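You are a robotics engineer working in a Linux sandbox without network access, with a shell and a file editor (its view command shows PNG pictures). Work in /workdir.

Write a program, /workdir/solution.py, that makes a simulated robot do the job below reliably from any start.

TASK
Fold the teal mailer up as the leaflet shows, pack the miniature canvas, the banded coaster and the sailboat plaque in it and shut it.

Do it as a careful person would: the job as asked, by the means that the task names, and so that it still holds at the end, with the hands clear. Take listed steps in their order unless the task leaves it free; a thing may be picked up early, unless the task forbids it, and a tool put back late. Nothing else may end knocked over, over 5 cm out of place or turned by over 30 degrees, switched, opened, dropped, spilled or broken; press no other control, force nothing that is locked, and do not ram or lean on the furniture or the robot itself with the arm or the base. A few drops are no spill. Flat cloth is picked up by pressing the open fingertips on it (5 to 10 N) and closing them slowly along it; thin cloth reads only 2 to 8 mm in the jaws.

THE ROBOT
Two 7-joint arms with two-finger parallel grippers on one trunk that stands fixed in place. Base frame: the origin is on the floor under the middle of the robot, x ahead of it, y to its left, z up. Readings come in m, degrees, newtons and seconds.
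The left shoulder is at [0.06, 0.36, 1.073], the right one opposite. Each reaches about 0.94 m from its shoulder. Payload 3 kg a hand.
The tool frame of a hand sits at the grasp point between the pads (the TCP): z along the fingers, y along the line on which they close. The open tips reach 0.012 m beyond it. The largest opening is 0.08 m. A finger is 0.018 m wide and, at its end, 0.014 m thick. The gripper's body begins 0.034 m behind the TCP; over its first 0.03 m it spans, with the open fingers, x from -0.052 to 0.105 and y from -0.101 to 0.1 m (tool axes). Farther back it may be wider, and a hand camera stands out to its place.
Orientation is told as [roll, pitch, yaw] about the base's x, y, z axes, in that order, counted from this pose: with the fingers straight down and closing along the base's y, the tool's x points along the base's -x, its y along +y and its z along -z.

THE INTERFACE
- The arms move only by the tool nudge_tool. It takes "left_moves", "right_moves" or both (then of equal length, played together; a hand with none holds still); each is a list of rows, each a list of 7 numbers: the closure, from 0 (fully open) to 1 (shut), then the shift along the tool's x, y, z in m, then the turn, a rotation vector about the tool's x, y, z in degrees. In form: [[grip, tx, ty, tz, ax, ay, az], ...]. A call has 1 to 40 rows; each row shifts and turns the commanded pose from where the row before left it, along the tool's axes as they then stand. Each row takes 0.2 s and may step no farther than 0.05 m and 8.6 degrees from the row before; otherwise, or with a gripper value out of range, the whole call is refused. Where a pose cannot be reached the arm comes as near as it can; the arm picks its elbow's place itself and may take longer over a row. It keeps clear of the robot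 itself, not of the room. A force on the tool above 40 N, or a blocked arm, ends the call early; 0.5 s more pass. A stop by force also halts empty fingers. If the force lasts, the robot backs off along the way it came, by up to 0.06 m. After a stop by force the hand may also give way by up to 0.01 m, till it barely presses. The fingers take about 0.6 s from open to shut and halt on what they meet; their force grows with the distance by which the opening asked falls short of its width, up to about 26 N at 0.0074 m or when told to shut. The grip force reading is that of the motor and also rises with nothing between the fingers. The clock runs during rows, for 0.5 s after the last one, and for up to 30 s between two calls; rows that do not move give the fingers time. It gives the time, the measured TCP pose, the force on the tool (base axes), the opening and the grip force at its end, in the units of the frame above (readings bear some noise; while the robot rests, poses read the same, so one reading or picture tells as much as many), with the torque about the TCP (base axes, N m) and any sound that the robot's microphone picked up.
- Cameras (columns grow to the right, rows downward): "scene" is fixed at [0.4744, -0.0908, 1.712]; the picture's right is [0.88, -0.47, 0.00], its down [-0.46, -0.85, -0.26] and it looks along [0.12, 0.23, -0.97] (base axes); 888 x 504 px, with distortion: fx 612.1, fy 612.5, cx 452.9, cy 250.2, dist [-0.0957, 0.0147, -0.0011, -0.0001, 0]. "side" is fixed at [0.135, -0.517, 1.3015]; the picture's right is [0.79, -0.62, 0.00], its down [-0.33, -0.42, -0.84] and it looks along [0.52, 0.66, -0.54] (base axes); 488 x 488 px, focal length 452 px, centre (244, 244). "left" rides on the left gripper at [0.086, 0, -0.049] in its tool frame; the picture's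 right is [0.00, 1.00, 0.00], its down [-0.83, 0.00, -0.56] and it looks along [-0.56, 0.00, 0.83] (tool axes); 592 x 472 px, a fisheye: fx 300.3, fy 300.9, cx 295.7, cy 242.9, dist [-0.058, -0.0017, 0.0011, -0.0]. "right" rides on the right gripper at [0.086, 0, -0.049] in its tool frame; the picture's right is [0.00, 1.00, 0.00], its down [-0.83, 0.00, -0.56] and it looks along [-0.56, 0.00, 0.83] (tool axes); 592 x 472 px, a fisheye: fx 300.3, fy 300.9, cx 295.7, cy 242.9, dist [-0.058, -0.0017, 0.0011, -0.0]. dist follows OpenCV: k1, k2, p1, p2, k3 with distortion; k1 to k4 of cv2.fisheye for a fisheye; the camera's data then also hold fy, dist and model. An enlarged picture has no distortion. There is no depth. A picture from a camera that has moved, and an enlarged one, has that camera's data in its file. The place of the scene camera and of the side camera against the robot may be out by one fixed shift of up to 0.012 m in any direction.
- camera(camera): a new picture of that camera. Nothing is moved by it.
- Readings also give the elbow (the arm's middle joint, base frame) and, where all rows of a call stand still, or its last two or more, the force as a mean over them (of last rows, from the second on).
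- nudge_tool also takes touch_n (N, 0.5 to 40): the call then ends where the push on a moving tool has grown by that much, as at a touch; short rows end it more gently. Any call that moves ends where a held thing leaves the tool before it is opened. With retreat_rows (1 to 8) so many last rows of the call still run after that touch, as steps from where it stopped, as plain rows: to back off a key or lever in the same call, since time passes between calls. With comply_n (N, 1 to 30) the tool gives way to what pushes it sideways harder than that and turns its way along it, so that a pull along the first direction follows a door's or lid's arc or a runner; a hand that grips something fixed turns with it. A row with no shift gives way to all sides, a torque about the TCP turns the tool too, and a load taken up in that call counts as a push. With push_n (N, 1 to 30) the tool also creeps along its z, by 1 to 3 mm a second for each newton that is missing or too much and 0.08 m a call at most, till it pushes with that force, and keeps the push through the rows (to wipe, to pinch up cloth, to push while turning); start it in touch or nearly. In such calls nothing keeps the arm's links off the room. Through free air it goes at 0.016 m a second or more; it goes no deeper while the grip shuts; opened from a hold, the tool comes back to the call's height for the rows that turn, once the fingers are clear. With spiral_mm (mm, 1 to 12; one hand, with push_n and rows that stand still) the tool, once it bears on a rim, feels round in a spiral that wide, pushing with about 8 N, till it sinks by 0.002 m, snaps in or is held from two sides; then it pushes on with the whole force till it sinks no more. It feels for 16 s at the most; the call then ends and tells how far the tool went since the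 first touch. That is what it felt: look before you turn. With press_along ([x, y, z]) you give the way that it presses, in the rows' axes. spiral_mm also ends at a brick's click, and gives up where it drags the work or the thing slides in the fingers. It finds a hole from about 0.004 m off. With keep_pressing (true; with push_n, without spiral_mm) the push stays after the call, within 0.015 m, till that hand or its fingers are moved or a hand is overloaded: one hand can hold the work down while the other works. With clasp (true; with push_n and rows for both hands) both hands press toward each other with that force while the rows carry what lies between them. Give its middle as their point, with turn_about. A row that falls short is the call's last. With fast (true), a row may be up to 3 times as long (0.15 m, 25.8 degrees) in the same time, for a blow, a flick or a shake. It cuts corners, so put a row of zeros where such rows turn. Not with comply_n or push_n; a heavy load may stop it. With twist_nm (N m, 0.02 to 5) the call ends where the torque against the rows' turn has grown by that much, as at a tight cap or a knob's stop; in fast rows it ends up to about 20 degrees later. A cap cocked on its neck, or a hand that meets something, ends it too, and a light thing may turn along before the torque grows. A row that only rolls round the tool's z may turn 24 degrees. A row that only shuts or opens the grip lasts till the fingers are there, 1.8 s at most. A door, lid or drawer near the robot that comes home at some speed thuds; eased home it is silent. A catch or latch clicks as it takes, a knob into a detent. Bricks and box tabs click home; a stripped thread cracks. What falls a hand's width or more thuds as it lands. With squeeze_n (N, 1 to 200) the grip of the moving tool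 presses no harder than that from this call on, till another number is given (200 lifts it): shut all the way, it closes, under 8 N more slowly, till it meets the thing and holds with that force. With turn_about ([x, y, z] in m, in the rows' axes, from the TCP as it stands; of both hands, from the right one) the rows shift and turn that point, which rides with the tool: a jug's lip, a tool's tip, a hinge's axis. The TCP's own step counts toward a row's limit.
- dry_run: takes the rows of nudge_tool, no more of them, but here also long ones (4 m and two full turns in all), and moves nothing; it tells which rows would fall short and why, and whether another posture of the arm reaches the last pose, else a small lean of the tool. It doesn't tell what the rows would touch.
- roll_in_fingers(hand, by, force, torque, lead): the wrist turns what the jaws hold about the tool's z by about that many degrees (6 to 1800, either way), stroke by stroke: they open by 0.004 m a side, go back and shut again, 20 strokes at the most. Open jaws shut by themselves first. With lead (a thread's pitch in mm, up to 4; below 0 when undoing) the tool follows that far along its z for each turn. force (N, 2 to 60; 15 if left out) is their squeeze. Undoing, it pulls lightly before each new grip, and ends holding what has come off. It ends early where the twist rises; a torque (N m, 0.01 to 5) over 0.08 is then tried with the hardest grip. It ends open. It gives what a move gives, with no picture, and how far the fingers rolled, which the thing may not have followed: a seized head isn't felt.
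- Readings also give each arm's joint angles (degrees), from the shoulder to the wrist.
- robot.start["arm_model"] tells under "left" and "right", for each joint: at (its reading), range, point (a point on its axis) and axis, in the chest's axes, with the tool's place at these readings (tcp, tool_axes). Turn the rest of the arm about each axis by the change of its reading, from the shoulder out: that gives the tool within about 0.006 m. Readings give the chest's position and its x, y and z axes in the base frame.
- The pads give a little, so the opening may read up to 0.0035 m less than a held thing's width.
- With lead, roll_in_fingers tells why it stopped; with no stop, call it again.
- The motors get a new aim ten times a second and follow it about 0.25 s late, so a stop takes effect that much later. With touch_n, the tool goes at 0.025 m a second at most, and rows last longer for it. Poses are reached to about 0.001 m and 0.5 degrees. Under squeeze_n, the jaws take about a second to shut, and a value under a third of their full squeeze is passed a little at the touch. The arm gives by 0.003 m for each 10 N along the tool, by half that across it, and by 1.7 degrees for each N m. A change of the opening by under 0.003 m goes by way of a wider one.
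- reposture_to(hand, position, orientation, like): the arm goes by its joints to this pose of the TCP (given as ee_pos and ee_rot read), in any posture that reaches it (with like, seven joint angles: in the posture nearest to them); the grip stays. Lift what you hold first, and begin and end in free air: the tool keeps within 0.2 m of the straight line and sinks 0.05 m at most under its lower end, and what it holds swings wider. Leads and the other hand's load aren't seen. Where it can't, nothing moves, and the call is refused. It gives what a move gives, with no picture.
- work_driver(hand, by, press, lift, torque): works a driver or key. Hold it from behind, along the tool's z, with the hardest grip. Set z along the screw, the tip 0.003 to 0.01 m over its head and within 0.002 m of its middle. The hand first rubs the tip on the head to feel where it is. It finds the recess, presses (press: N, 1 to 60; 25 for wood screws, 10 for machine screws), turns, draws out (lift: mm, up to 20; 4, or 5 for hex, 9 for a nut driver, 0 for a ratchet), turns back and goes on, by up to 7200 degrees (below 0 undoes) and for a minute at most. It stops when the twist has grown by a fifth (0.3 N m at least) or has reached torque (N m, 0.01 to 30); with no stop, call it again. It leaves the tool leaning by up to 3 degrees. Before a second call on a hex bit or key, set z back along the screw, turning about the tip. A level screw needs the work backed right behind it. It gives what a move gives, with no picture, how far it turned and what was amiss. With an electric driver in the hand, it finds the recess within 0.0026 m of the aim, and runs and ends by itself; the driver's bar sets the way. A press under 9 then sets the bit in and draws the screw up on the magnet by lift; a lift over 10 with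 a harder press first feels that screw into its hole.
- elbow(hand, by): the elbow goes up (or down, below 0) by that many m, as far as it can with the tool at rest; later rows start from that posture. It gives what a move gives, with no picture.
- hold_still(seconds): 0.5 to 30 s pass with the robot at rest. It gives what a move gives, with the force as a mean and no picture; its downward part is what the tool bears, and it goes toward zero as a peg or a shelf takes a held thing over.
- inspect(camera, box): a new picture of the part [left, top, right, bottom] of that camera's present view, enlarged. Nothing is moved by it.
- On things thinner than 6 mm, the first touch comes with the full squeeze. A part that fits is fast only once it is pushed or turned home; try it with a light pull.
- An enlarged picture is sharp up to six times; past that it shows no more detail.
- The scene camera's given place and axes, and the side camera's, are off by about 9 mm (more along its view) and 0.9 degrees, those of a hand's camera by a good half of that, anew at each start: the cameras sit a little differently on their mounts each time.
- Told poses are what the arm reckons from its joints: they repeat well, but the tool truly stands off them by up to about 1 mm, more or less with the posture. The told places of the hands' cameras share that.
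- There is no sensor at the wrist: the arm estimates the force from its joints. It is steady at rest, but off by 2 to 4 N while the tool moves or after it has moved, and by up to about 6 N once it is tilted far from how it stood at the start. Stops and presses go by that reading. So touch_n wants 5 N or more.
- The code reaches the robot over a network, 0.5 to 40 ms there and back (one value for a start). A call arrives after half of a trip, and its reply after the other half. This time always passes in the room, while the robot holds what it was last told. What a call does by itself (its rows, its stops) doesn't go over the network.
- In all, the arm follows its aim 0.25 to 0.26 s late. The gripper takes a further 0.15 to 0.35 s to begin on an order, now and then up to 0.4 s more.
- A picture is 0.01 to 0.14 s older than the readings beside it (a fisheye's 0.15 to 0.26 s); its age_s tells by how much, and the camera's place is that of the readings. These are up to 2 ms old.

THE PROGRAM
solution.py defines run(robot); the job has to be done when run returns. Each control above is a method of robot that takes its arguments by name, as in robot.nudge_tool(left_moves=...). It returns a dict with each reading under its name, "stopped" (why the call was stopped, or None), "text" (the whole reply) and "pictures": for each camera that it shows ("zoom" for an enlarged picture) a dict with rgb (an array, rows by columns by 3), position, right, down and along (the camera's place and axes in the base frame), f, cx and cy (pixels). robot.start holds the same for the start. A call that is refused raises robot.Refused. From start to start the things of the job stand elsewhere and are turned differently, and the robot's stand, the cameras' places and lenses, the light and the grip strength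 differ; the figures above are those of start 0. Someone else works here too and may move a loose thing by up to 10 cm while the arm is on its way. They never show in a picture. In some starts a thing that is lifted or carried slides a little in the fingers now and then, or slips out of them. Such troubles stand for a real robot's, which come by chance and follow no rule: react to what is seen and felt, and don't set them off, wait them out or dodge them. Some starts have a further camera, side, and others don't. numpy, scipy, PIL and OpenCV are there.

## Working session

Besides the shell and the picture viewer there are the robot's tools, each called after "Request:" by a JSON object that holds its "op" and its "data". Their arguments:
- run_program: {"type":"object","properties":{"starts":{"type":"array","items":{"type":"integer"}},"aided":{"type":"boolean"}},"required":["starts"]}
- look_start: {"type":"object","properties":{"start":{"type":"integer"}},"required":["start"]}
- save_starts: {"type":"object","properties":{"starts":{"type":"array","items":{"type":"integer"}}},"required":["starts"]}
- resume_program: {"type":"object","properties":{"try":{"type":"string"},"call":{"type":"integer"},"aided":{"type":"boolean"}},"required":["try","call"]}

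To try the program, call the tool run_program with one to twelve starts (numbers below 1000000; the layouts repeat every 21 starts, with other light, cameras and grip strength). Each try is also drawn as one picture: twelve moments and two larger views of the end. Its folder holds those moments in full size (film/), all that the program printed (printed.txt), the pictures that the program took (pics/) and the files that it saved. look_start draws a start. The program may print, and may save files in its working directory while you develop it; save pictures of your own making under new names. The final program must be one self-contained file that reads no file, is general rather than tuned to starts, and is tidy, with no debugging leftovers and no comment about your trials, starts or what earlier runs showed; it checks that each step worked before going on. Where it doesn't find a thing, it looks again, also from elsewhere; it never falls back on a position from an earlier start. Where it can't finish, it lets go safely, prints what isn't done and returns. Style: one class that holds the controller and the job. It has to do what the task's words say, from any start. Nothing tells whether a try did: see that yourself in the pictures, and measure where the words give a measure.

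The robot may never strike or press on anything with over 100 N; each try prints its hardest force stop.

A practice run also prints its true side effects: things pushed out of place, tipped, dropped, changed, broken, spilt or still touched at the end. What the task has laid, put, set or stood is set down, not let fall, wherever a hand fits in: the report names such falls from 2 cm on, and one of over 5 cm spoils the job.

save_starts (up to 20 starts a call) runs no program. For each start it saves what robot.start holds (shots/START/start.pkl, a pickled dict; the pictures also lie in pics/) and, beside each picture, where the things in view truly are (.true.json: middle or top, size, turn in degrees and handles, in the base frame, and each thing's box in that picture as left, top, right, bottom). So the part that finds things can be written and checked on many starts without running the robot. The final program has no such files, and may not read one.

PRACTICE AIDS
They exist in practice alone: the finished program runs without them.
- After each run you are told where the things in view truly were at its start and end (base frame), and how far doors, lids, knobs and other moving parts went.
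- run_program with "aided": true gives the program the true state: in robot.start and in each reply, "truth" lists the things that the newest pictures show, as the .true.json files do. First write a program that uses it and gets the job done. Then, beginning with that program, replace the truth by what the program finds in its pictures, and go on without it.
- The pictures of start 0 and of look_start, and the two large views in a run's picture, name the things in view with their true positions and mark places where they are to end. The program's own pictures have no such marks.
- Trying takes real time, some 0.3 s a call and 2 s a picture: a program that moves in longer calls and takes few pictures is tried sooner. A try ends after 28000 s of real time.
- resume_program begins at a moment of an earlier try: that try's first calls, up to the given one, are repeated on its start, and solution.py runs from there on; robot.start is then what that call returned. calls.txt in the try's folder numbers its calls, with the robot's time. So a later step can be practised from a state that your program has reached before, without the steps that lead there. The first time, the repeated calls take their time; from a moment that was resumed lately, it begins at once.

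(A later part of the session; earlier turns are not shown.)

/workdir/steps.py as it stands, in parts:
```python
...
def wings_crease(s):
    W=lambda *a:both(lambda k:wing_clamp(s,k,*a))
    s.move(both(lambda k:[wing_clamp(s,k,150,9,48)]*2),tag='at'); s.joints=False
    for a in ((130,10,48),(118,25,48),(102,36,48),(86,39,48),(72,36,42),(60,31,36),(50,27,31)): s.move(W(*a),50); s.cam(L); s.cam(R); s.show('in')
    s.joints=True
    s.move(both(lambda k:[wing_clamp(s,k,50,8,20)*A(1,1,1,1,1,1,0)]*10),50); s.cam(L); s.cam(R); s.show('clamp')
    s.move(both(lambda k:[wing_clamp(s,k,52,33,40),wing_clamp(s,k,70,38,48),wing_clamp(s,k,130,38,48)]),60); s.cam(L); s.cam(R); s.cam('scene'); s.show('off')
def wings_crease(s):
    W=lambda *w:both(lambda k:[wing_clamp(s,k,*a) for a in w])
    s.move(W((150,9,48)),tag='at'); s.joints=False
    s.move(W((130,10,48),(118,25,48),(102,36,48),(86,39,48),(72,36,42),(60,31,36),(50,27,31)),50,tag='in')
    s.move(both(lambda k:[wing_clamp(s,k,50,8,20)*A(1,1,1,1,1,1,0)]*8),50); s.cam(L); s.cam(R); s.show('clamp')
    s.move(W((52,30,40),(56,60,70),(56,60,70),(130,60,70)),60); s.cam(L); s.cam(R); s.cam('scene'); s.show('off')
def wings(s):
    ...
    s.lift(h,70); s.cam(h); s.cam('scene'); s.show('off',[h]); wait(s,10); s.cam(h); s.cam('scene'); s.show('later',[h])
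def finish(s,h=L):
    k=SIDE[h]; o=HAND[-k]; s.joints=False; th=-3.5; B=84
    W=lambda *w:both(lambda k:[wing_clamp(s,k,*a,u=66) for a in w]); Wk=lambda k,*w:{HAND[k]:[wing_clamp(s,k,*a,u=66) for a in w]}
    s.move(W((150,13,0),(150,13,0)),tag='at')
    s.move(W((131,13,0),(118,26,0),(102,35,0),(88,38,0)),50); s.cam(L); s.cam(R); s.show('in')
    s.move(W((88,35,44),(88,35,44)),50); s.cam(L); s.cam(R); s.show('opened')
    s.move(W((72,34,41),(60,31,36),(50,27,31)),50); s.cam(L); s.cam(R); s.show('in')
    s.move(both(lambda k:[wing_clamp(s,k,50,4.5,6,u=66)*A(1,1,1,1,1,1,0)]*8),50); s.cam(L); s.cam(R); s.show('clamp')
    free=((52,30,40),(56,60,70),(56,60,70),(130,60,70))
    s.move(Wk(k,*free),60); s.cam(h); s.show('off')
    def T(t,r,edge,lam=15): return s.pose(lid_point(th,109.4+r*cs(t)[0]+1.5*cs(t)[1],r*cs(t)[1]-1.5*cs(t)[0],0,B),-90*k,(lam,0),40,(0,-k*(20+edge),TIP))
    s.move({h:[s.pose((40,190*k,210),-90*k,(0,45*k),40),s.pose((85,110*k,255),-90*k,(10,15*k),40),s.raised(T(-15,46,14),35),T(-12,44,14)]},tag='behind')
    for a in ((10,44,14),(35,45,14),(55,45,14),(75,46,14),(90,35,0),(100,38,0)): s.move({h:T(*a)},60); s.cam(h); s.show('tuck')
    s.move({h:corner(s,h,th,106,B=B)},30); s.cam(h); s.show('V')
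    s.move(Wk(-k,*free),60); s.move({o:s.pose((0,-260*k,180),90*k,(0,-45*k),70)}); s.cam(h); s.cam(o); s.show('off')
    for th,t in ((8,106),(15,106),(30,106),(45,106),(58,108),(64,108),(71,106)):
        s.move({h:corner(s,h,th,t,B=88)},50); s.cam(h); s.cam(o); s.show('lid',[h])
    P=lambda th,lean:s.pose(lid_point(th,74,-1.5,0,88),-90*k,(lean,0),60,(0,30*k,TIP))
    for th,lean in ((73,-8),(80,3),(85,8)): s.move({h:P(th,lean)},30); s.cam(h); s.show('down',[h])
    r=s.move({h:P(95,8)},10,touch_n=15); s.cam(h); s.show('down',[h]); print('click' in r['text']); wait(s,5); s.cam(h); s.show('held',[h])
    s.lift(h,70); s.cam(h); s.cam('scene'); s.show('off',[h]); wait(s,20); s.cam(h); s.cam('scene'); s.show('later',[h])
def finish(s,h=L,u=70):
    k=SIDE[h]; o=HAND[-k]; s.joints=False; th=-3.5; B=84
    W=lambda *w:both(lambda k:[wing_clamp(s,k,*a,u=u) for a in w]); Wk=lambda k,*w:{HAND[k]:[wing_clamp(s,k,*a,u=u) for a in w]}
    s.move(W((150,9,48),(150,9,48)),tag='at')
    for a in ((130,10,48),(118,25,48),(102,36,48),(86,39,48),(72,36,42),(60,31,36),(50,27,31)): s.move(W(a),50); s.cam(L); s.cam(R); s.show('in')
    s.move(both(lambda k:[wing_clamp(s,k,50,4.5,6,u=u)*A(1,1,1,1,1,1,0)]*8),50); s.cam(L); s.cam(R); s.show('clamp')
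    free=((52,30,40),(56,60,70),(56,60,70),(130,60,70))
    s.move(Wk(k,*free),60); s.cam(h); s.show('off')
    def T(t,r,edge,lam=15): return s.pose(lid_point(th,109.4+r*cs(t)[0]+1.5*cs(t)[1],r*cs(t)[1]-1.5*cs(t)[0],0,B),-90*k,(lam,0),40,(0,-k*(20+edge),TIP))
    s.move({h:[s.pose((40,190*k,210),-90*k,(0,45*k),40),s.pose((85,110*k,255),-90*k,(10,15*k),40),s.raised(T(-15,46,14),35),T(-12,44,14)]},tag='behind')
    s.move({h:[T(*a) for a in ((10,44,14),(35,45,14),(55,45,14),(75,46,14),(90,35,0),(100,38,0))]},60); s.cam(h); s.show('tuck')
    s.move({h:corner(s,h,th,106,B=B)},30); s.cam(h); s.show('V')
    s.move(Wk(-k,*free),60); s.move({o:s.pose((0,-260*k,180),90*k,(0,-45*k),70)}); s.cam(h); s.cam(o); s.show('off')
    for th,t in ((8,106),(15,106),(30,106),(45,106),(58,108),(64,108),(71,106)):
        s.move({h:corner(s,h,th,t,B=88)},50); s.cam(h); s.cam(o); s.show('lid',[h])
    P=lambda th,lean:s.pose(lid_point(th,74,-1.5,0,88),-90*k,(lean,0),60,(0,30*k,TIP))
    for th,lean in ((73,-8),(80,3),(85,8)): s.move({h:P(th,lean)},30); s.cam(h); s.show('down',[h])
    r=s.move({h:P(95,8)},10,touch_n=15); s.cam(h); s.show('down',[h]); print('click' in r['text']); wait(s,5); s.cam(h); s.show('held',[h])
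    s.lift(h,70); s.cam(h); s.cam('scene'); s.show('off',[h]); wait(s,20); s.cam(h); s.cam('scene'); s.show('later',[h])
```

Request:
{"op": "resume_program", "data": {"try": "080_start11", "call": 307, "aided": true}}

```text
start 11: the program ran to its end; ended at 388 s after 55 calls; force stops 3, the hardest at 57 N; side effects: mailer lid is still touched; mailer flap is still touched; picture: runs/090_start11/film.png
truly, at the start (base frame, m): teal mailer middle [0.391, 0.138, 0.741], turned -91.0 degrees; miniature canvas middle [0.67, -0.128, 0.748], turned -156.0 degrees; teal mailer inside top [0.395, 0.138, 0.743], turned -91.0 degrees; banded coaster middle [0.64, -0.042, 0.748], turned 84.0 degrees; sailboat plaque middle [0.455, -0.146, 0.749], turned 91.0 degrees; teal mailer left back ear middle [0.478, 0.251, 0.741], turned to 0.0 degrees (shut 90.0, open 0.0); teal mailer left lid wing middle [0.564, 0.238, 0.741], turned to 0.0 degrees (shut 90.0, open 0.0); teal mailer left wall top middle [0.394, 0.293, 0.741], turned to 0.0 degrees (shut 90.0, open 0.0); teal mailer left outer wall middle [0.394, 0.261, 0.741], turned to -0.0 degrees (shut 90.0, open 0.0); teal mailer left inner wall middle [0.395, 0.325, 0.741], turned to 0.0 degrees (shut 90.0, open 0.0); teal mailer back wall middle [0.476, 0.136, 0.741], turned to -0.0 degrees (shut 90.0, open 0.0); teal mailer lid middle [0.56, 0.134, 0.741], turned to -0.0 degrees (shut 90.0, open 0.0); holed disc middle [0.535, 0.459, 0.75], turned -90.0 degrees; teal mailer tuck flap middle [0.64, 0.132, 0.741], turned to -0.0 degrees (shut 90.0, open 0.0); top knob middle [0.37, 0.464, 0.76], turned -90.0 degrees; teal mailer left front ear middle [0.309, 0.255, 0.741], turned to -0.0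 degrees (shut 90.0, open 0.0)
truly, at the end (base frame, m): teal mailer middle [0.403, 0.135, 0.742], turned -95.0 degrees; miniature canvas middle [0.411, 0.177, 0.752], turned 170.0 degrees; teal mailer inside top [0.407, 0.134, 0.743], turned -95.0 degrees; banded coaster middle [0.417, 0.098, 0.751], turned 71.0 degrees; sailboat plaque middle [0.369, 0.112, 0.752], turned 85.0 degrees; teal mailer lid middle [0.437, 0.132, 0.848], turned to 32.0 degrees (shut 90.0, open 0.0); teal mailer right lid wing middle [0.413, 0.038, 0.841], turned to 52.5 degrees (shut 90.0, open 0.0); teal mailer tuck flap middle [0.386, 0.136, 0.892], turned to 69.6 degrees (shut 90.0, open 0.0); teal mailer back wall middle [0.461, 0.129, 0.771], turned to 86.3 degrees (shut 90.0, open 0.0); teal mailer right wall top middle [0.394, 0.045, 0.799], turned to 95.3 degrees (shut 90.0, open 0.0); teal mailer left lid wing middle [0.425, 0.215, 0.839], turned to 88.8 degrees (shut 90.0, open 0.0); teal mailer right outer wall middle [0.394, 0.042, 0.771], turned to 89.5 degrees (shut 90.0, open 0.0); teal mailer left wall top middle [0.411, 0.225, 0.8], turned to 85.1 degrees (shut 90.0, open 0.0); teal mailer left back ear middle [0.444, 0.221, 0.771], turned to 89.5 degrees (shut 90.0, open 0.0); teal mailer front wall middle [0.346, 0.14, 0.77], turned to 89.4 degrees (shut 90.0, open 0.0); teal mailer left inner wall middle [0.411, 0.221, 0.772], turned to 94.1 degrees (shut 90.0, open 0.0)
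truly, parts that move: teal mailer left back ear turns from 90 (shut) to 0 (open) degrees: 0 at the start, 0 to 89.5 on the way, 89.5 at the end; teal mailer left lid wing turns from 90 (shut) to 0 (open) degrees: 0 at the start, 0 to 172 on the way, 88.8 at the end; teal mailer left wall top turns from 90 (shut) to 0 (open) degrees: 0 at the start, 0 to 85.2 on the way, 85.1 at the end; teal mailer left outer wall turns from 90 (shut) to 0 (open) degrees: -0 at the start, -0 to 89.5 on the way, 89.5 at the end; teal mailer left inner wall turns from 90 (shut) to 0 (open) degrees: 0 at the start, 0 to 94.1 on the way, 94.1 at the end; teal mailer back wall turns from 90 (shut) to 0 (open) degrees: -0 at the start, -0 to 86.3 on the way, 86.3 at the end; teal mailer lid turns from 90 (shut) to 0 (open) degrees: -0 at the start, -0 to 33.3 on the way, 32 at the end; teal mailer tuck flap turns from 90 (shut) to 0 (open) degrees: -0 at the start, -6.2 to 69.6 on the way, 69.6 at the end
7.6 |R [ 66 -119 129] F[-2 1 -3] op47.6 | wL=51 wR=45 M[3, 2, 2] -1/0
[361] in |L [ 55 102 130] F[-3 0 -1] op47.6 |R [ 54 -101 130] F[-2 0 -2] op47.6 | wL=76 wR=66 M[2, 5, 2] -1/0
[362] in |L [ 52 86 131] F[-3 0 1] op47.6 |R [ 53 -86 130] F[-3 0 -2] op47.6 | wL=96 wR=86 M[2, 4, 2] 0/0
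[363] in |L [ 52 72 131] F[-3 0 0] op41.7 |R [ 52 -72 130] F[-3 0 -3] op41.7 | wL=126 wR=94 M[2, 11, 2] 2/0
[365] in |L [ 55 64 129] F[-4 10 2] op36.1 |R [ 55 -64 130] F[-3 -8 -1] op35.6 | B=84 wL=144 wR=96 M[3, 18, 2] 2/0
[366] in |L [ 59 62 131] F[-5 35 4] op31.1 |R [ 62 -64 129] F[ -1 -34 2] op31.9 | wL=148 wR=99 M[3, 17, 3] 3/1
[367] None |L [ 64 63 131] F[ 0 0 -1] op7.3 err[-1.3 13.1 1.5 1.4 -1.8 1.2] |R [ 63 -65 128] F[-3 -1 -3] op1.4 err[ -3.1 -15.4 -1.2 -1.1 -1.3 0.3] | lid=5 wL=172 wR=97 M[9, 15, 2] 6/0 stopped in row 2 (right hand): the force on the tool passed its limit at 55 N (the readings are from after the stop); the commanded pose is now the me
[367] clamp |L [ 64 63 131] F[ 0 0 -1] op7.3 |R [ 63 -65 128] F[-3 -1 -3] op1.4 | M[9, 15, 2] 6/0
[370] off |L [ 41 130 130] F[-3 -2 -1] op70.0 |R [ 62 -64 129] F[-2 2 -3] op1.7 | lid=3 wL=89 wR=70 M[0, 29, 1] 7/0
[373] behind |L [115 -1 201] F[0 1 0] op40.0 | F=89 wR=63 M[-2, 33, 1] 7/0
[376] tuck |L [ 52 1 163] F[ 1 -2 7] op39.8 |R [ 62 -64 129] F[-2 4 -4] op1.7 | lid=8 wR=58 M[-39, 34, 1] -3/0
[377] V |L [ 52 0 158] F[ 1 1 16] op39.8 |R [ 62 -64 129] F[-2 4 -3] op1.7 | tuck=-6 M[-39, 34, 2] -3/0
[381] off |L [ 51 0 153] F[0 2 4] op40.0 |R [ -1 -260 181] F[-2 2 -2] op69.7 | lid=4 tuck=-0 M[-54, 39, 2] -11/0
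[382] lid |L [ 30 2 155] F[-2 7 18] op40.0 | lid=14 tuck=10 M[-54, 38, 4] -11/2
[383] lid |L [ 17 -2 145] F[-4 4 22] op39.8 | Rt=92 lid=30 tuck=17 M[-52, 34, 8] -10/7
[385] lid |L [ 2 -1 127] F[ 3 -1 11] op39.8 | Rt=96 lid=33 wR=56 tuck=38 M[-53, 33, 2] -10/0
[386] lid |L [-12 -1 119] F[10 0 27] op37.8 | B=86 wR=54 tuck=62 M[-68, 34, 2] -8/0
[387] None |L [-12 -2 119] F[ 0 -2 4] op39.8 err[12.6 -2.2 23.8 0.1 8.1 0.2] | tuck=67 M[-77, 34, 1] -5/0 stopped in row 2 (left hand): the force on the tool passed its limit at 57 N (the readings are from after the stop); the commanded pose is now the mea
[387] lid |L [-12 -2 119] F[ 0 -2 4] op39.8 | M[-77, 34, 1] -5/0
[388] None |L [-13 -2 119] F[0 1 4] op39.5 err[14.9 -2. 33. 0.1 10.1 0.7] | tuck=70 M[-80, 35, 2] -4/0 stopped in row 3 (left hand): the force on the tool passed its limit at 40 N (the readings are from after the stop); the commanded pose is now the mea
STOPPED
```

```bash
cd /workdir; python3 - <<'E'
s=open('steps.py').read()
i=s.rindex('def finish')
t=s[i:].replace("W((150,9,48),(150,9,48))","W((150,9,58),(150,9,58))").replace("((130,10,48),(118,25,48),(102,36,48),(86,39,48),(72,36,42),(60,31,36),(50,27,31))","((130,10,58),(118,25,58),(102,35,58),(86,37,58),(72,35,58),(60,32,58),(50,30,58))").replace("(52,30,40),(56,60,70),(56,60,70),(130,60,70)","(52,36,70),(52,36,70),(56,60,70),(130,60,70)")
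open('steps.py','w').write(s[:i]+t)
E
```

```text
(no output)
```

Request:
{"op": "resume_program", "data": {"try": "080_start11", "call": 307, "aided": true}}

```text
start 11: the program ran to its end; ended at 421 s after 78 calls; force stops 0; side effects: none; picture: runs/091_start11/film.png
truly, at the start (base frame, m): teal mailer middle [0.391, 0.138, 0.741], turned -91.0 degrees; miniature canvas middle [0.67, -0.128, 0.748], turned -156.0 degrees; teal mailer inside top [0.395, 0.138, 0.743], turned -91.0 degrees; banded coaster middle [0.64, -0.042, 0.748], turned 84.0 degrees; sailboat plaque middle [0.455, -0.146, 0.749], turned 91.0 degrees; teal mailer left back ear middle [0.478, 0.251, 0.741], turned to 0.0 degrees (shut 90.0, open 0.0); teal mailer left lid wing middle [0.564, 0.238, 0.741], turned to 0.0 degrees (shut 90.0, open 0.0); teal mailer left wall top middle [0.394, 0.293, 0.741], turned to 0.0 degrees (shut 90.0, open 0.0); teal mailer left outer wall middle [0.394, 0.261, 0.741], turned to -0.0 degrees (shut 90.0, open 0.0); teal mailer left inner wall middle [0.395, 0.325, 0.741], turned to 0.0 degrees (shut 90.0, open 0.0); teal mailer back wall middle [0.476, 0.136, 0.741], turned to -0.0 degrees (shut 90.0, open 0.0); teal mailer lid middle [0.56, 0.134, 0.741], turned to -0.0 degrees (shut 90.0, open 0.0); holed disc middle [0.535, 0.459, 0.75], turned -90.0 degrees; teal mailer tuck flap middle [0.64, 0.132, 0.741], turned to -0.0 degrees (shut 90.0, open 0.0); top knob middle [0.37, 0.464, 0.76], turned -90.0 degrees; teal mailer left front ear middle [0.309, 0.255, 0.741], turned to -0.0 degrees (shut 90.0, open 0.0)
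truly, at the end (base frame, m): teal mailer middle [0.403, -0.01, 0.741], turned -17.0 degrees; miniature canvas middle [0.373, -0.016, 0.751], turned -100.0 degrees; teal mailer inside top [0.404, -0.007, 0.743], turned -17.0 degrees; banded coaster middle [0.446, -0.002, 0.751], turned 152.0 degrees; sailboat plaque middle [0.433, -0.056, 0.752], turned 172.0 degrees; teal mailer right wall top middle [0.489, -0.037, 0.8], turned to 81.5 degrees (shut 90.0, open 0.0); teal mailer right lid wing middle [0.5, -0.001, 0.855], turned to 66.6 degrees (shut 90.0, open 0.0); teal mailer right front ear middle [0.479, -0.067, 0.769], turned to 89.5 degrees (shut 90.0, open 0.0); teal mailer right inner wall middle [0.485, -0.036, 0.772], turned to 97.7 degrees (shut 90.0, open 0.0); teal mailer right outer wall middle [0.492, -0.038, 0.771], turned to 89.6 degrees (shut 90.0, open 0.0); teal mailer front wall middle [0.386, -0.065, 0.77], turned to 89.4 degrees (shut 90.0, open 0.0); teal mailer tuck flap middle [0.419, 0.042, 0.935], turned to 1.4 degrees (shut 90.0, open 0.0); teal mailer lid middle [0.42, 0.045, 0.854], turned to 4.4 degrees (shut 90.0, open 0.0); top knob middle [0.37, 0.464, 0.76], turned -90.0 degrees; holed disc middle [0.535, 0.459, 0.75], turned -90.0 degrees; spacer tube middle [0.37, 0.538, 0.787], turned -90.0 degrees
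truly, parts that move: teal mailer left back ear turns from 90 (shut) to 0 (open) degrees: 0 at the start, 0 to 89.5 on the way, 89.5 at the end; teal mailer left lid wing turns from 90 (shut) to 0 (open) degrees: 0 at the start, -7.7 to 126.2 on the way, -7 at the end; teal mailer left wall top turns from 90 (shut) to 0 (open) degrees: 0 at the start, 0 to 85.2 on the way, 85.1 at the end; teal mailer left outer wall turns from 90 (shut) to 0 (open) degrees: -0 at the start, -0 to 89.5 on the way, 89.5 at the end; teal mailer left inner wall turns from 90 (shut) to 0 (open) degrees: 0 at the start, 0 to 94.1 on the way, 94.1 at the end; teal mailer back wall turns from 90 (shut) to 0 (open) degrees: -0 at the start, -0 to 87.3 on the way, 87.3 at the end; teal mailer lid turns from 90 (shut) to 0 (open) degrees: -0 at the start, -0 to 14.4 on the way, 4.4 at the end; teal mailer tuck flap turns from 90 (shut) to 0 (open) degrees: -0 at the start, -2.4 to 4.6 on the way, 1.4 at the end
[358] at |L [ 87 150 128] F[-4 -1 0] op57.7 |R [ 87 -150 129] F[-3 3 -2] op57.7 | Lo=90 Lt=85 Li=94 Ro=90 Rt=82 Ri=98 eLB=89 eRB=89 lid=2 wL=23 wR=23 M[0, 0, 1] 0/0
[359] in |L [ 86 131 128] F[-3 -1 -1] op57.7 |R [ 86 -130 128] F[-3 3 -1] op57.7 | M[0, 1, 1] 0/0
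[360] in |L [ 71 119 129] F[-2 -1 -1] op57.7 |R [ 71 -119 129] F[-2 1 -3] op57.7 | wL=49 wR=47 M[2, 1, 2] 0/0
[361] in |L [ 61 102 129] F[-2 0 -2] op57.7 |R [ 60 -101 130] F[-2 0 -3] op57.7 | wL=72 wR=71 M[3, 1, 2] 0/0
[362] in |L [ 59 85 130] F[-3 1 1] op57.7 |R [ 60 -87 129] F[-3 -1 -3] op57.7 | wL=92 wR=89 M[4, 1, 2] 0/0
[362] in |L [ 61 72 130] F[-3 1 0] op57.7 |R [ 61 -72 129] F[-4 0 -2] op57.7 | wL=109 wR=110 M[4, 0, 2] 0/0
[363] in |L [ 64 59 129] F[-2 0 0] op57.7 |R [ 64 -60 130] F[-3 0 -1] op57.7 | wL=126 wR=127 M[5, 0, 1] 0/0
[364] in |L [ 66 50 129] F[-3 0 0] op57.7 |R [ 66 -50 129] F[-2 2 -2] op57.7 | wL=82 wR=77 M[20, 3, 1] -1/0
[366] clamp |L [ 66 50 129] F[-3 -3 0] op37.8 |R [ 66 -50 129] F[-4 3 -2] op37.5 | lid=4 M[18, 2, 2] 0/0
[369] off |L [ 42 131 131] F[-2 -2 0] op69.7 |R [ 66 -50 129] F[-3 2 -3] op28.0 | F=89 B=84 wL=-8 wR=121 M[-19, -70, 3] 48/1
[372] behind |L [116 0 201] F[0 0 2] op39.8 | M[-19, -70, 3] 48/1
[375] tuck |L [ 51 0 164] F[-1 2 10] op39.8 |R [ 65 -50 129] F[-3 4 -3] op27.7 | M[-19, -71, 2] 48/0
[376] V |L [ 52 0 159] F[-5 6 23] op39.8 |R [ 66 -51 129] F[ 0 2 -4] op27.7 | tuck=-2 M[-19, -71, 2] 48/0
[380] off |L [ 51 0 151] F[-1 1 4] op39.8 |R [ 0 -260 179] F[-1 1 -2] op69.7 | lid=6 wR=67 tuck=0 M[-27, -74, 1] 41/0
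[381] lid |L [ 30 -1 153] F[ 2 -3 11] op39.8 | lid=14 tuck=5 M[-27, -74, 4] 42/2
[382] lid |L [ 18 1 140] F[0 0 1] op39.8 | B=87 lid=6 tuck=2 M[-53, -86, 1] 56/0
[383] lid |L [ 0 0 131] F[0 1 1] op39.8 | M[-61, -92, 1] 62/0
[384] lid |L [-15 -1 113] F[0 0 0] op39.8 | M[-68, -98, 1] 68/0
[386] lid |L [-24 1 95] F[0 0 0] op39.8 | M[-73, -104, 2] 70/0
[386] lid |L [-25 0 87] F[ 0 -1 0] op39.8 | M[-75, -107, 2] 72/0
[387] lid |L [-30 -1 78] F[-1 0 -1] op39.8 | M[-77, -110, 1] 74/0
[388] down |L [-41 0 78] F[ 0 -1 0] op59.9 | M[-77, -110, 1] 74/0
[389] down |L [-44 0 76] F[-1 0 1] op59.9 | M[-77, -110, 1] 74/0
[390] down |L [-45 -1 71] F[ 0 -1 -1] op59.9 | M[-77, -110, 1] 74/0
[392] down |L [-45 1 59] F[0 1 0] op59.9 | M[-77, -110, 1] 74/0
False
[397] held |L [-45 1 59] F[1 0 1] op59.9 | M[-77, -110, 1] 74/0
[398] off |L [-45 1 129] F[-1 0 0] op59.9 | M[-77, -110, 1] 74/0
[419] later |L [-45 1 129] F[-3 0 2] op59.9 | M[-77, -110, 1] 74/0
```

```bash
cd /workdir; cat runs/091_start11/printed.txt | cut -c1-200
```

```text
[358] at |L [ 87 150 128] F[-4 -1 0] op57.7 |R [ 87 -150 129] F[-3 3 -2] op57.7 | Lo=90 Lt=85 Li=94 Ro=90 Rt=82 Ri=98 eLB=89 eRB=89 lid=2 wL=23 wR=23 M[0, 0, 1] 0/0
[359] in |L [ 86 131 128] F[-3 -1 -1] op57.7 |R [ 86 -130 128] F[-3 3 -1] op57.7 | M[0, 1, 1] 0/0
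[360] in |L [ 71 119 129] F[-2 -1 -1] op57.7 |R [ 71 -119 129] F[-2 1 -3] op57.7 | wL=49 wR=47 M[2, 1, 2] 0/0
[361] in |L [ 61 102 129] F[-2 0 -2] op57.7 |R [ 60 -101 130] F[-2 0 -3] op57.7 | wL=72 wR=71 M[3, 1, 2] 0/0
[362] in |L [ 59 85 130] F[-3 1 1] op57.7 |R [ 60 -87 129] F[-3 -1 -3] op57.7 | wL=92 wR=89 M[4, 1, 2] 0/0
[362] in |L [ 61 72 130] F[-3 1 0] op57.7 |R [ 61 -72 129] F[-4 0 -2] op57.7 | wL=109 wR=110 M[4, 0, 2] 0/0
[363] in |L [ 64 59 129] F[-2 0 0] op57.7 |R [ 64 -60 130] F[-3 0 -1] op57.7 | wL=126 wR=127 M[5, 0, 1] 0/0
[364] in |L [ 66 50 129] F[-3 0 0] op57.7 |R [ 66 -50 129] F[-2 2 -2] op57.7 | wL=82 wR=77 M[20, 3, 1] -1/0
[366] clamp |L [ 66 50 129] F[-3 -3 0] op37.8 |R [ 66 -50 129] F[-4 3 -2] op37.5 | lid=4 M[18, 2, 2] 0/0
[369] off |L [ 42 131 131] F[-2 -2 0] op69.7 |R [ 66 -50 129] F[-3 2 -3] op28.0 | F=89 B=84 wL=-8 wR=121 M[-19, -70, 3] 48/1
[372] behind |L [116 0 201] F[0 0 2] op39.8 | M[-19, -70, 3] 48/1
[375] tuck |L [ 51 0 164] F[-1 2 10] op39.8 |R [ 65 -50 129] F[-3 4 -3] op27.7 | M[-19, -71, 2] 48/0
[376] V |L [ 52 0 159] F[-5 6 23] op39.8 |R [ 66 -51 129] F[ 0 2 -4] op27.7 | tuck=-2 M[-19, -71, 2] 48/0
[380] off |L [ 51 0 151] F[-1 1 4] op39.8 |R [ 0 -260 179] F[-1 1 -2] op69.7 | lid=6 wR=67 tuck=0 M[-27, -74, 1] 41/0
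[381] lid |L [ 30 -1 153] F[ 2 -3 11] op39.8 | lid=14 tuck=5 M[-27, -74, 4] 42/2
[382] lid |L [ 18 1 140] F[0 0 1] op39.8 | B=87 lid=6 tuck=2 M[-53, -86, 1] 56/0
[383] lid |L [ 0 0 131] F[0 1 1] op39.8 | M[-61, -92, 1] 62/0
[384] lid |L [-15 -1 113] F[0 0 0] op39.8 | M[-68, -98, 1] 68/0
[386] lid |L [-24 1 95] F[0 0 0] op39.8 | M[-73, -104, 2] 70/0
[386] lid |L [-25 0 87] F[ 0 -1 0] op39.8 | M[-75, -107, 2] 72/0
[387] lid |L [-30 -1 78] F[-1 0 -1] op39.8 | M[-77, -110, 1] 74/0
[388] down |L [-41 0 78] F[ 0 -1 0] op59.9 | M[-77, -110, 1] 74/0
[389] down |L [-44 0 76] F[-1 0 1] op59.9 | M[-77, -110, 1] 74/0
[390] down |L [-45 -1 71] F[ 0 -1 -1] op59.9 | M[-77, -110, 1] 74/0
[392] down |L [-45 1 59] F[0 1 0] op59.9 | M[-77, -110, 1] 74/0
False
[397] held |L [-45 1 59] F[1 0 1] op59.9 | M[-77, -110, 1] 74/0
[398] off |L [-45 1 129] F[-1 0 0] op59.9 | M[-77, -110, 1] 74/0
[419] later |L [-45 1 129] F[-3 0 2] op59.9 | M[-77, -110, 1] 74/0
```

```bash
cd /workdir; python3 - <<'E'
s=open('steps.py').read()
i=s.rindex('def finish')
t=s[i:].replace("(72,35,58),(60,32,58),(50,30,58))","(71,35,58),(70,27,38),(60,28,34),(50,27,30))").replace("(52,36,70),(52,36,70),(56,60,70),(130,60,70)","(52,30,40),(56,60,70),(56,60,70),(130,60,70)")
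open('steps.py','w').write(s[:i]+t)
E
```

```text
(no output)
```

Request:
{"op": "resume_program", "data": {"try": "080_start11", "call": 307, "aided": true}}

```text
start 11: the program ran to its end; ended at 427 s after 81 calls; force stops 0; side effects: none; picture: runs/092_start11/film.png
truly, at the start (base frame, m): teal mailer middle [0.391, 0.138, 0.741], turned -91.0 degrees; miniature canvas middle [0.67, -0.128, 0.748], turned -156.0 degrees; teal mailer inside top [0.395, 0.138, 0.743], turned -91.0 degrees; banded coaster middle [0.64, -0.042, 0.748], turned 84.0 degrees; sailboat plaque middle [0.455, -0.146, 0.749], turned 91.0 degrees; teal mailer left back ear middle [0.478, 0.251, 0.741], turned to 0.0 degrees (shut 90.0, open 0.0); teal mailer left lid wing middle [0.564, 0.238, 0.741], turned to 0.0 degrees (shut 90.0, open 0.0); teal mailer left wall top middle [0.394, 0.293, 0.741], turned to 0.0 degrees (shut 90.0, open 0.0); teal mailer left outer wall middle [0.394, 0.261, 0.741], turned to -0.0 degrees (shut 90.0, open 0.0); teal mailer left inner wall middle [0.395, 0.325, 0.741], turned to 0.0 degrees (shut 90.0, open 0.0); teal mailer back wall middle [0.476, 0.136, 0.741], turned to -0.0 degrees (shut 90.0, open 0.0); teal mailer lid middle [0.56, 0.134, 0.741], turned to -0.0 degrees (shut 90.0, open 0.0); holed disc middle [0.535, 0.459, 0.75], turned -90.0 degrees; teal mailer tuck flap middle [0.64, 0.132, 0.741], turned to -0.0 degrees (shut 90.0, open 0.0); top knob middle [0.37, 0.464, 0.76], turned -90.0 degrees; teal mailer left front ear middle [0.309, 0.255, 0.741], turned to -0.0 degrees (shut 90.0, open 0.0)
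truly, at the end (base frame, m): teal mailer middle [0.477, 0.095, 0.741], turned -91.0 degrees; miniature canvas middle [0.483, 0.131, 0.751], turned 178.0 degrees; teal mailer inside top [0.481, 0.095, 0.743], turned -91.0 degrees; banded coaster middle [0.499, 0.051, 0.751], turned 80.0 degrees; sailboat plaque middle [0.452, 0.057, 0.752], turned 90.0 degrees; teal mailer right wall top middle [0.475, 0.005, 0.8], turned to 81.4 degrees (shut 90.0, open 0.0); teal mailer left wall top middle [0.479, 0.185, 0.8], turned to 85.0 degrees (shut 90.0, open 0.0); teal mailer right outer wall middle [0.475, 0.001, 0.771], turned to 89.6 degrees (shut 90.0, open 0.0); teal mailer right inner wall middle [0.476, 0.008, 0.772], turned to 97.8 degrees (shut 90.0, open 0.0); top knob middle [0.37, 0.464, 0.76], turned -90.0 degrees; teal mailer right lid wing middle [0.476, 0.017, 0.776], turned to 102.2 degrees (shut 90.0, open 0.0); teal mailer left outer wall middle [0.479, 0.188, 0.771], turned to 89.5 degrees (shut 90.0, open 0.0); holed disc middle [0.535, 0.459, 0.75], turned -90.0 degrees; teal mailer left inner wall middle [0.479, 0.181, 0.772], turned to 94.2 degrees (shut 90.0, open 0.0); teal mailer left lid wing middle [0.479, 0.176, 0.776], turned to 92.9 degrees (shut 90.0, open 0.0); teal mailer left back ear middle [0.51, 0.184, 0.769], turned to 89.5 degrees (shut 90.0, open 0.0)
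truly, parts that move: teal mailer left back ear turns from 90 (shut) to 0 (open) degrees: 0 at the start, 0 to 89.5 on the way, 89.5 at the end; teal mailer left lid wing turns from 90 (shut) to 0 (open) degrees: 0 at the start, 0 to 172 on the way, 92.9 at the end; teal mailer left wall top turns from 90 (shut) to 0 (open) degrees: 0 at the start, 0 to 85.2 on the way, 85 at the end; teal mailer left outer wall turns from 90 (shut) to 0 (open) degrees: -0 at the start, -0 to 89.5 on the way, 89.5 at the end; teal mailer left inner wall turns from 90 (shut) to 0 (open) degrees: 0 at the start, 0 to 94.2 on the way, 94.2 at the end; teal mailer back wall turns from 90 (shut) to 0 (open) degrees: -0 at the start, -0 to 91 on the way, 91 at the end; teal mailer lid turns from 90 (shut) to 0 (open) degrees: -0 at the start, -0 to 91.4 on the way, 91.4 at the end; teal mailer tuck flap turns from 90 (shut) to 0 (open) degrees: -0 at the start, -0 to 115.9 on the way, 88.1 at the end
1] 0/0
[359] in |L [ 86 131 128] F[-3 0 -1] op57.7 |R [ 86 -130 127] F[-3 3 -1] op57.7 | M[0, 1, 1] 0/0
[360] in |L [ 71 118 129] F[-2 -1 0] op57.7 |R [ 71 -119 129] F[-2 1 -3] op57.7 | wL=47 wR=50 M[3, -2, 2] 1/0
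[360] in |L [ 61 103 129] F[-2 1 -1] op57.7 |R [ 61 -102 130] F[-2 0 -2] op57.7 | wL=68 wR=73 M[3, -2, 2] 1/0
[362] in |L [ 59 85 130] F[-3 1 1] op57.7 |R [ 59 -85 129] F[-3 0 -3] op57.7 | wL=88 wR=96 M[4, -3, 1] 1/0
[363] in |L [ 62 72 129] F[-3 0 0] op57.7 |R [ 60 -72 130] F[-4 1 -3] op57.7 | wL=106 wR=115 M[4, -3, 2] 0/0
[364] in |L [ 58 70 129] F[-2 -1 -1] op38.1 |R [ 59 -70 129] F[-3 2 0] op37.8 | wL=109 wR=120 M[9, -4, 2] 0/0
[365] in |L [ 56 61 130] F[-4 0 -1] op34.7 |R [ 56 -60 130] F[-3 0 -1] op34.2 | wL=125 wR=133 M[6, -3, 1] 0/0
[367] in |L [ 55 50 129] F[-3 0 0] op30.0 |R [ 55 -50 130] F[-3 1 -2] op30.2 | B=84 wL=141 wR=148 M[1, -2, 1] -1/0
[369] clamp |L [ 65 50 129] F[-2 0 1] op6.2 |R [ 64 -50 130] F[-4 2 1] op7.0 | lid=5 wL=172 wR=172 M[3, -4, 2] 0/0
[372] off |L [ 42 129 131] F[-2 -2 1] op70.6 |R [ 65 -50 129] F[-3 2 0] op7.0 | wL=93 M[6, -2, 1] -2/0
[375] behind |L [115 1 202] F[-1 1 0] op40.6 | F=89 M[6, -2, 1] -2/0
[378] tuck |L [ 52 0 162] F[ 2 -1 5] op40.3 |R [ 64 -50 129] F[-5 3 2] op7.0 | lid=7 tuck=94 M[6, -2, 2] -2/1
[378] V |L [ 51 0 155] F[1 3 6] op40.9 |R [ 64 -50 129] F[-4 3 1] op7.0 | tuck=101 M[6, -2, 2] -2/0
[383] off |L [ 51 0 154] F[-1 1 4] op40.9 |R [ 0 -260 180] F[-1 3 -1] op70.3 | wR=103 tuck=103 M[6, -2, 2] -3/0
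[385] lid |L [ 29 0 148] F[-1 0 0] op38.9 | B=87 lid=11 tuck=108 M[-1, -4, 2] 0/0
[387] lid |L [ 19 0 144] F[0 0 3] op43.4 | lid=14 M[-4, -4, 1] 0/0
[389] lid |L [ 0 0 131] F[0 0 2] op41.2 | B=91 lid=22 tuck=116 M[-7, -4, 1] 0/0
[390] lid |L [-14 -1 115] F[-2 -1 7] op41.2 | lid=38 M[-5, -4, 1] 0/0
[391] lid |L [-24 0 94] F[-2 0 5] op40.9 | eLF=90 lid=55 M[-2, -4, 1] 0/0
[392] lid |L [-26 0 87] F[-1 1 4] op40.9 | lid=60 M[-2, -3, 1] 0/0
[393] lid |L [-28 0 77] F[-1 -1 4] op40.9 | eRF=90 lid=69 tuck=113 M[0, -4, 1] 0/0
[394] down |L [-41 0 78] F[ 1 -2 2] op60.2 | tuck=102 M[-4, -4, 1] 0/0
[394] down |L [-44 0 75] F[1 0 4] op60.2 | lid=78 tuck=99 M[-5, -4, 1] 0/0
[395] down |L [-45 0 72] F[-2 0 3] op59.9 | lid=83 tuck=95 M[-5, -4, 1] 0/0
[397] down |L [-45 0 63] F[-4 3 15] op59.4 | lid=91 tuck=88 M[-5, -4, 1] 0/0
False
[403] held |L [-45 0 63] F[-4 3 15] op59.4 | M[-5, -4, 1] 0/0
[404] off |L [-44 1 128] F[ 0 -1 -3] op59.9 | M[-5, -4, 1] 0/0
[424] later |L [-44 1 128] F[-2 0 1] op59.9 | M[-5, -4, 1] 0/0
```

```bash
cd /workdir; cat runs/092_start11/printed.txt | cut -c1-200
```

```text
[358] at |L [ 87 150 128] F[-4 -1 0] op57.7 |R [ 87 -150 129] F[-3 3 -2] op57.7 | Lo=90 Lt=85 Li=94 Ro=90 Rt=82 Ri=98 eLB=89 eRB=89 lid=2 wL=23 wR=23 M[0, 0, 1] 0/0
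[359] in |L [ 86 131 128] F[-3 0 -1] op57.7 |R [ 86 -130 127] F[-3 3 -1] op57.7 | M[0, 1, 1] 0/0
[360] in |L [ 71 118 129] F[-2 -1 0] op57.7 |R [ 71 -119 129] F[-2 1 -3] op57.7 | wL=47 wR=50 M[3, -2, 2] 1/0
[360] in |L [ 61 103 129] F[-2 1 -1] op57.7 |R [ 61 -102 130] F[-2 0 -2] op57.7 | wL=68 wR=73 M[3, -2, 2] 1/0
[362] in |L [ 59 85 130] F[-3 1 1] op57.7 |R [ 59 -85 129] F[-3 0 -3] op57.7 | wL=88 wR=96 M[4, -3, 1] 1/0
[363] in |L [ 62 72 129] F[-3 0 0] op57.7 |R [ 60 -72 130] F[-4 1 -3] op57.7 | wL=106 wR=115 M[4, -3, 2] 0/0
[364] in |L [ 58 70 129] F[-2 -1 -1] op38.1 |R [ 59 -70 129] F[-3 2 0] op37.8 | wL=109 wR=120 M[9, -4, 2] 0/0
[365] in |L [ 56 61 130] F[-4 0 -1] op34.7 |R [ 56 -60 130] F[-3 0 -1] op34.2 | wL=125 wR=133 M[6, -3, 1] 0/0
[367] in |L [ 55 50 129] F[-3 0 0] op30.0 |R [ 55 -50 130] F[-3 1 -2] op30.2 | B=84 wL=141 wR=148 M[1, -2, 1] -1/0
[369] clamp |L [ 65 50 129] F[-2 0 1] op6.2 |R [ 64 -50 130] F[-4 2 1] op7.0 | lid=5 wL=172 wR=172 M[3, -4, 2] 0/0
[372] off |L [ 42 129 131] F[-2 -2 1] op70.6 |R [ 65 -50 129] F[-3 2 0] op7.0 | wL=93 M[6, -2, 1] -2/0
[375] behind |L [115 1 202] F[-1 1 0] op40.6 | F=89 M[6, -2, 1] -2/0
[378] tuck |L [ 52 0 162] F[ 2 -1 5] op40.3 |R [ 64 -50 129] F[-5 3 2] op7.0 | lid=7 tuck=94 M[6, -2, 2] -2/1
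[378] V |L [ 51 0 155] F[1 3 6] op40.9 |R [ 64 -50 129] F[-4 3 1] op7.0 | tuck=101 M[6, -2, 2] -2/0
[383] off |L [ 51 0 154] F[-1 1 4] op40.9 |R [ 0 -260 180] F[-1 3 -1] op70.3 | wR=103 tuck=103 M[6, -2, 2] -3/0
[385] lid |L [ 29 0 148] F[-1 0 0] op38.9 | B=87 lid=11 tuck=108 M[-1, -4, 2] 0/0
[387] lid |L [ 19 0 144] F[0 0 3] op43.4 | lid=14 M[-4, -4, 1] 0/0
[389] lid |L [ 0 0 131] F[0 0 2] op41.2 | B=91 lid=22 tuck=116 M[-7, -4, 1] 0/0
[390] lid |L [-14 -1 115] F[-2 -1 7] op41.2 | lid=38 M[-5, -4, 1] 0/0
[391] lid |L [-24 0 94] F[-2 0 5] op40.9 | eLF=90 lid=55 M[-2, -4, 1] 0/0
[392] lid |L [-26 0 87] F[-1 1 4] op40.9 | lid=60 M[-2, -3, 1] 0/0
[393] lid |L [-28 0 77] F[-1 -1 4] op40.9 | eRF=90 lid=69 tuck=113 M[0, -4, 1] 0/0
[394] down |L [-41 0 78] F[ 1 -2 2] op60.2 | tuck=102 M[-4, -4, 1] 0/0
[394] down |L [-44 0 75] F[1 0 4] op60.2 | lid=78 tuck=99 M[-5, -4, 1] 0/0
[395] down |L [-45 0 72] F[-2 0 3] op59.9 | lid=83 tuck=95 M[-5, -4, 1] 0/0
[397] down |L [-45 0 63] F[-4 3 15] op59.4 | lid=91 tuck=88 M[-5, -4, 1] 0/0
False
[403] held |L [-45 0 63] F[-4 3 15] op59.4 | M[-5, -4, 1] 0/0
[404] off |L [-44 1 128] F[ 0 -1 -3] op59.9 | M[-5, -4, 1] 0/0
[424] later |L [-44 1 128] F[-2 0 1] op59.9 | M[-5, -4, 1] 0/0
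```

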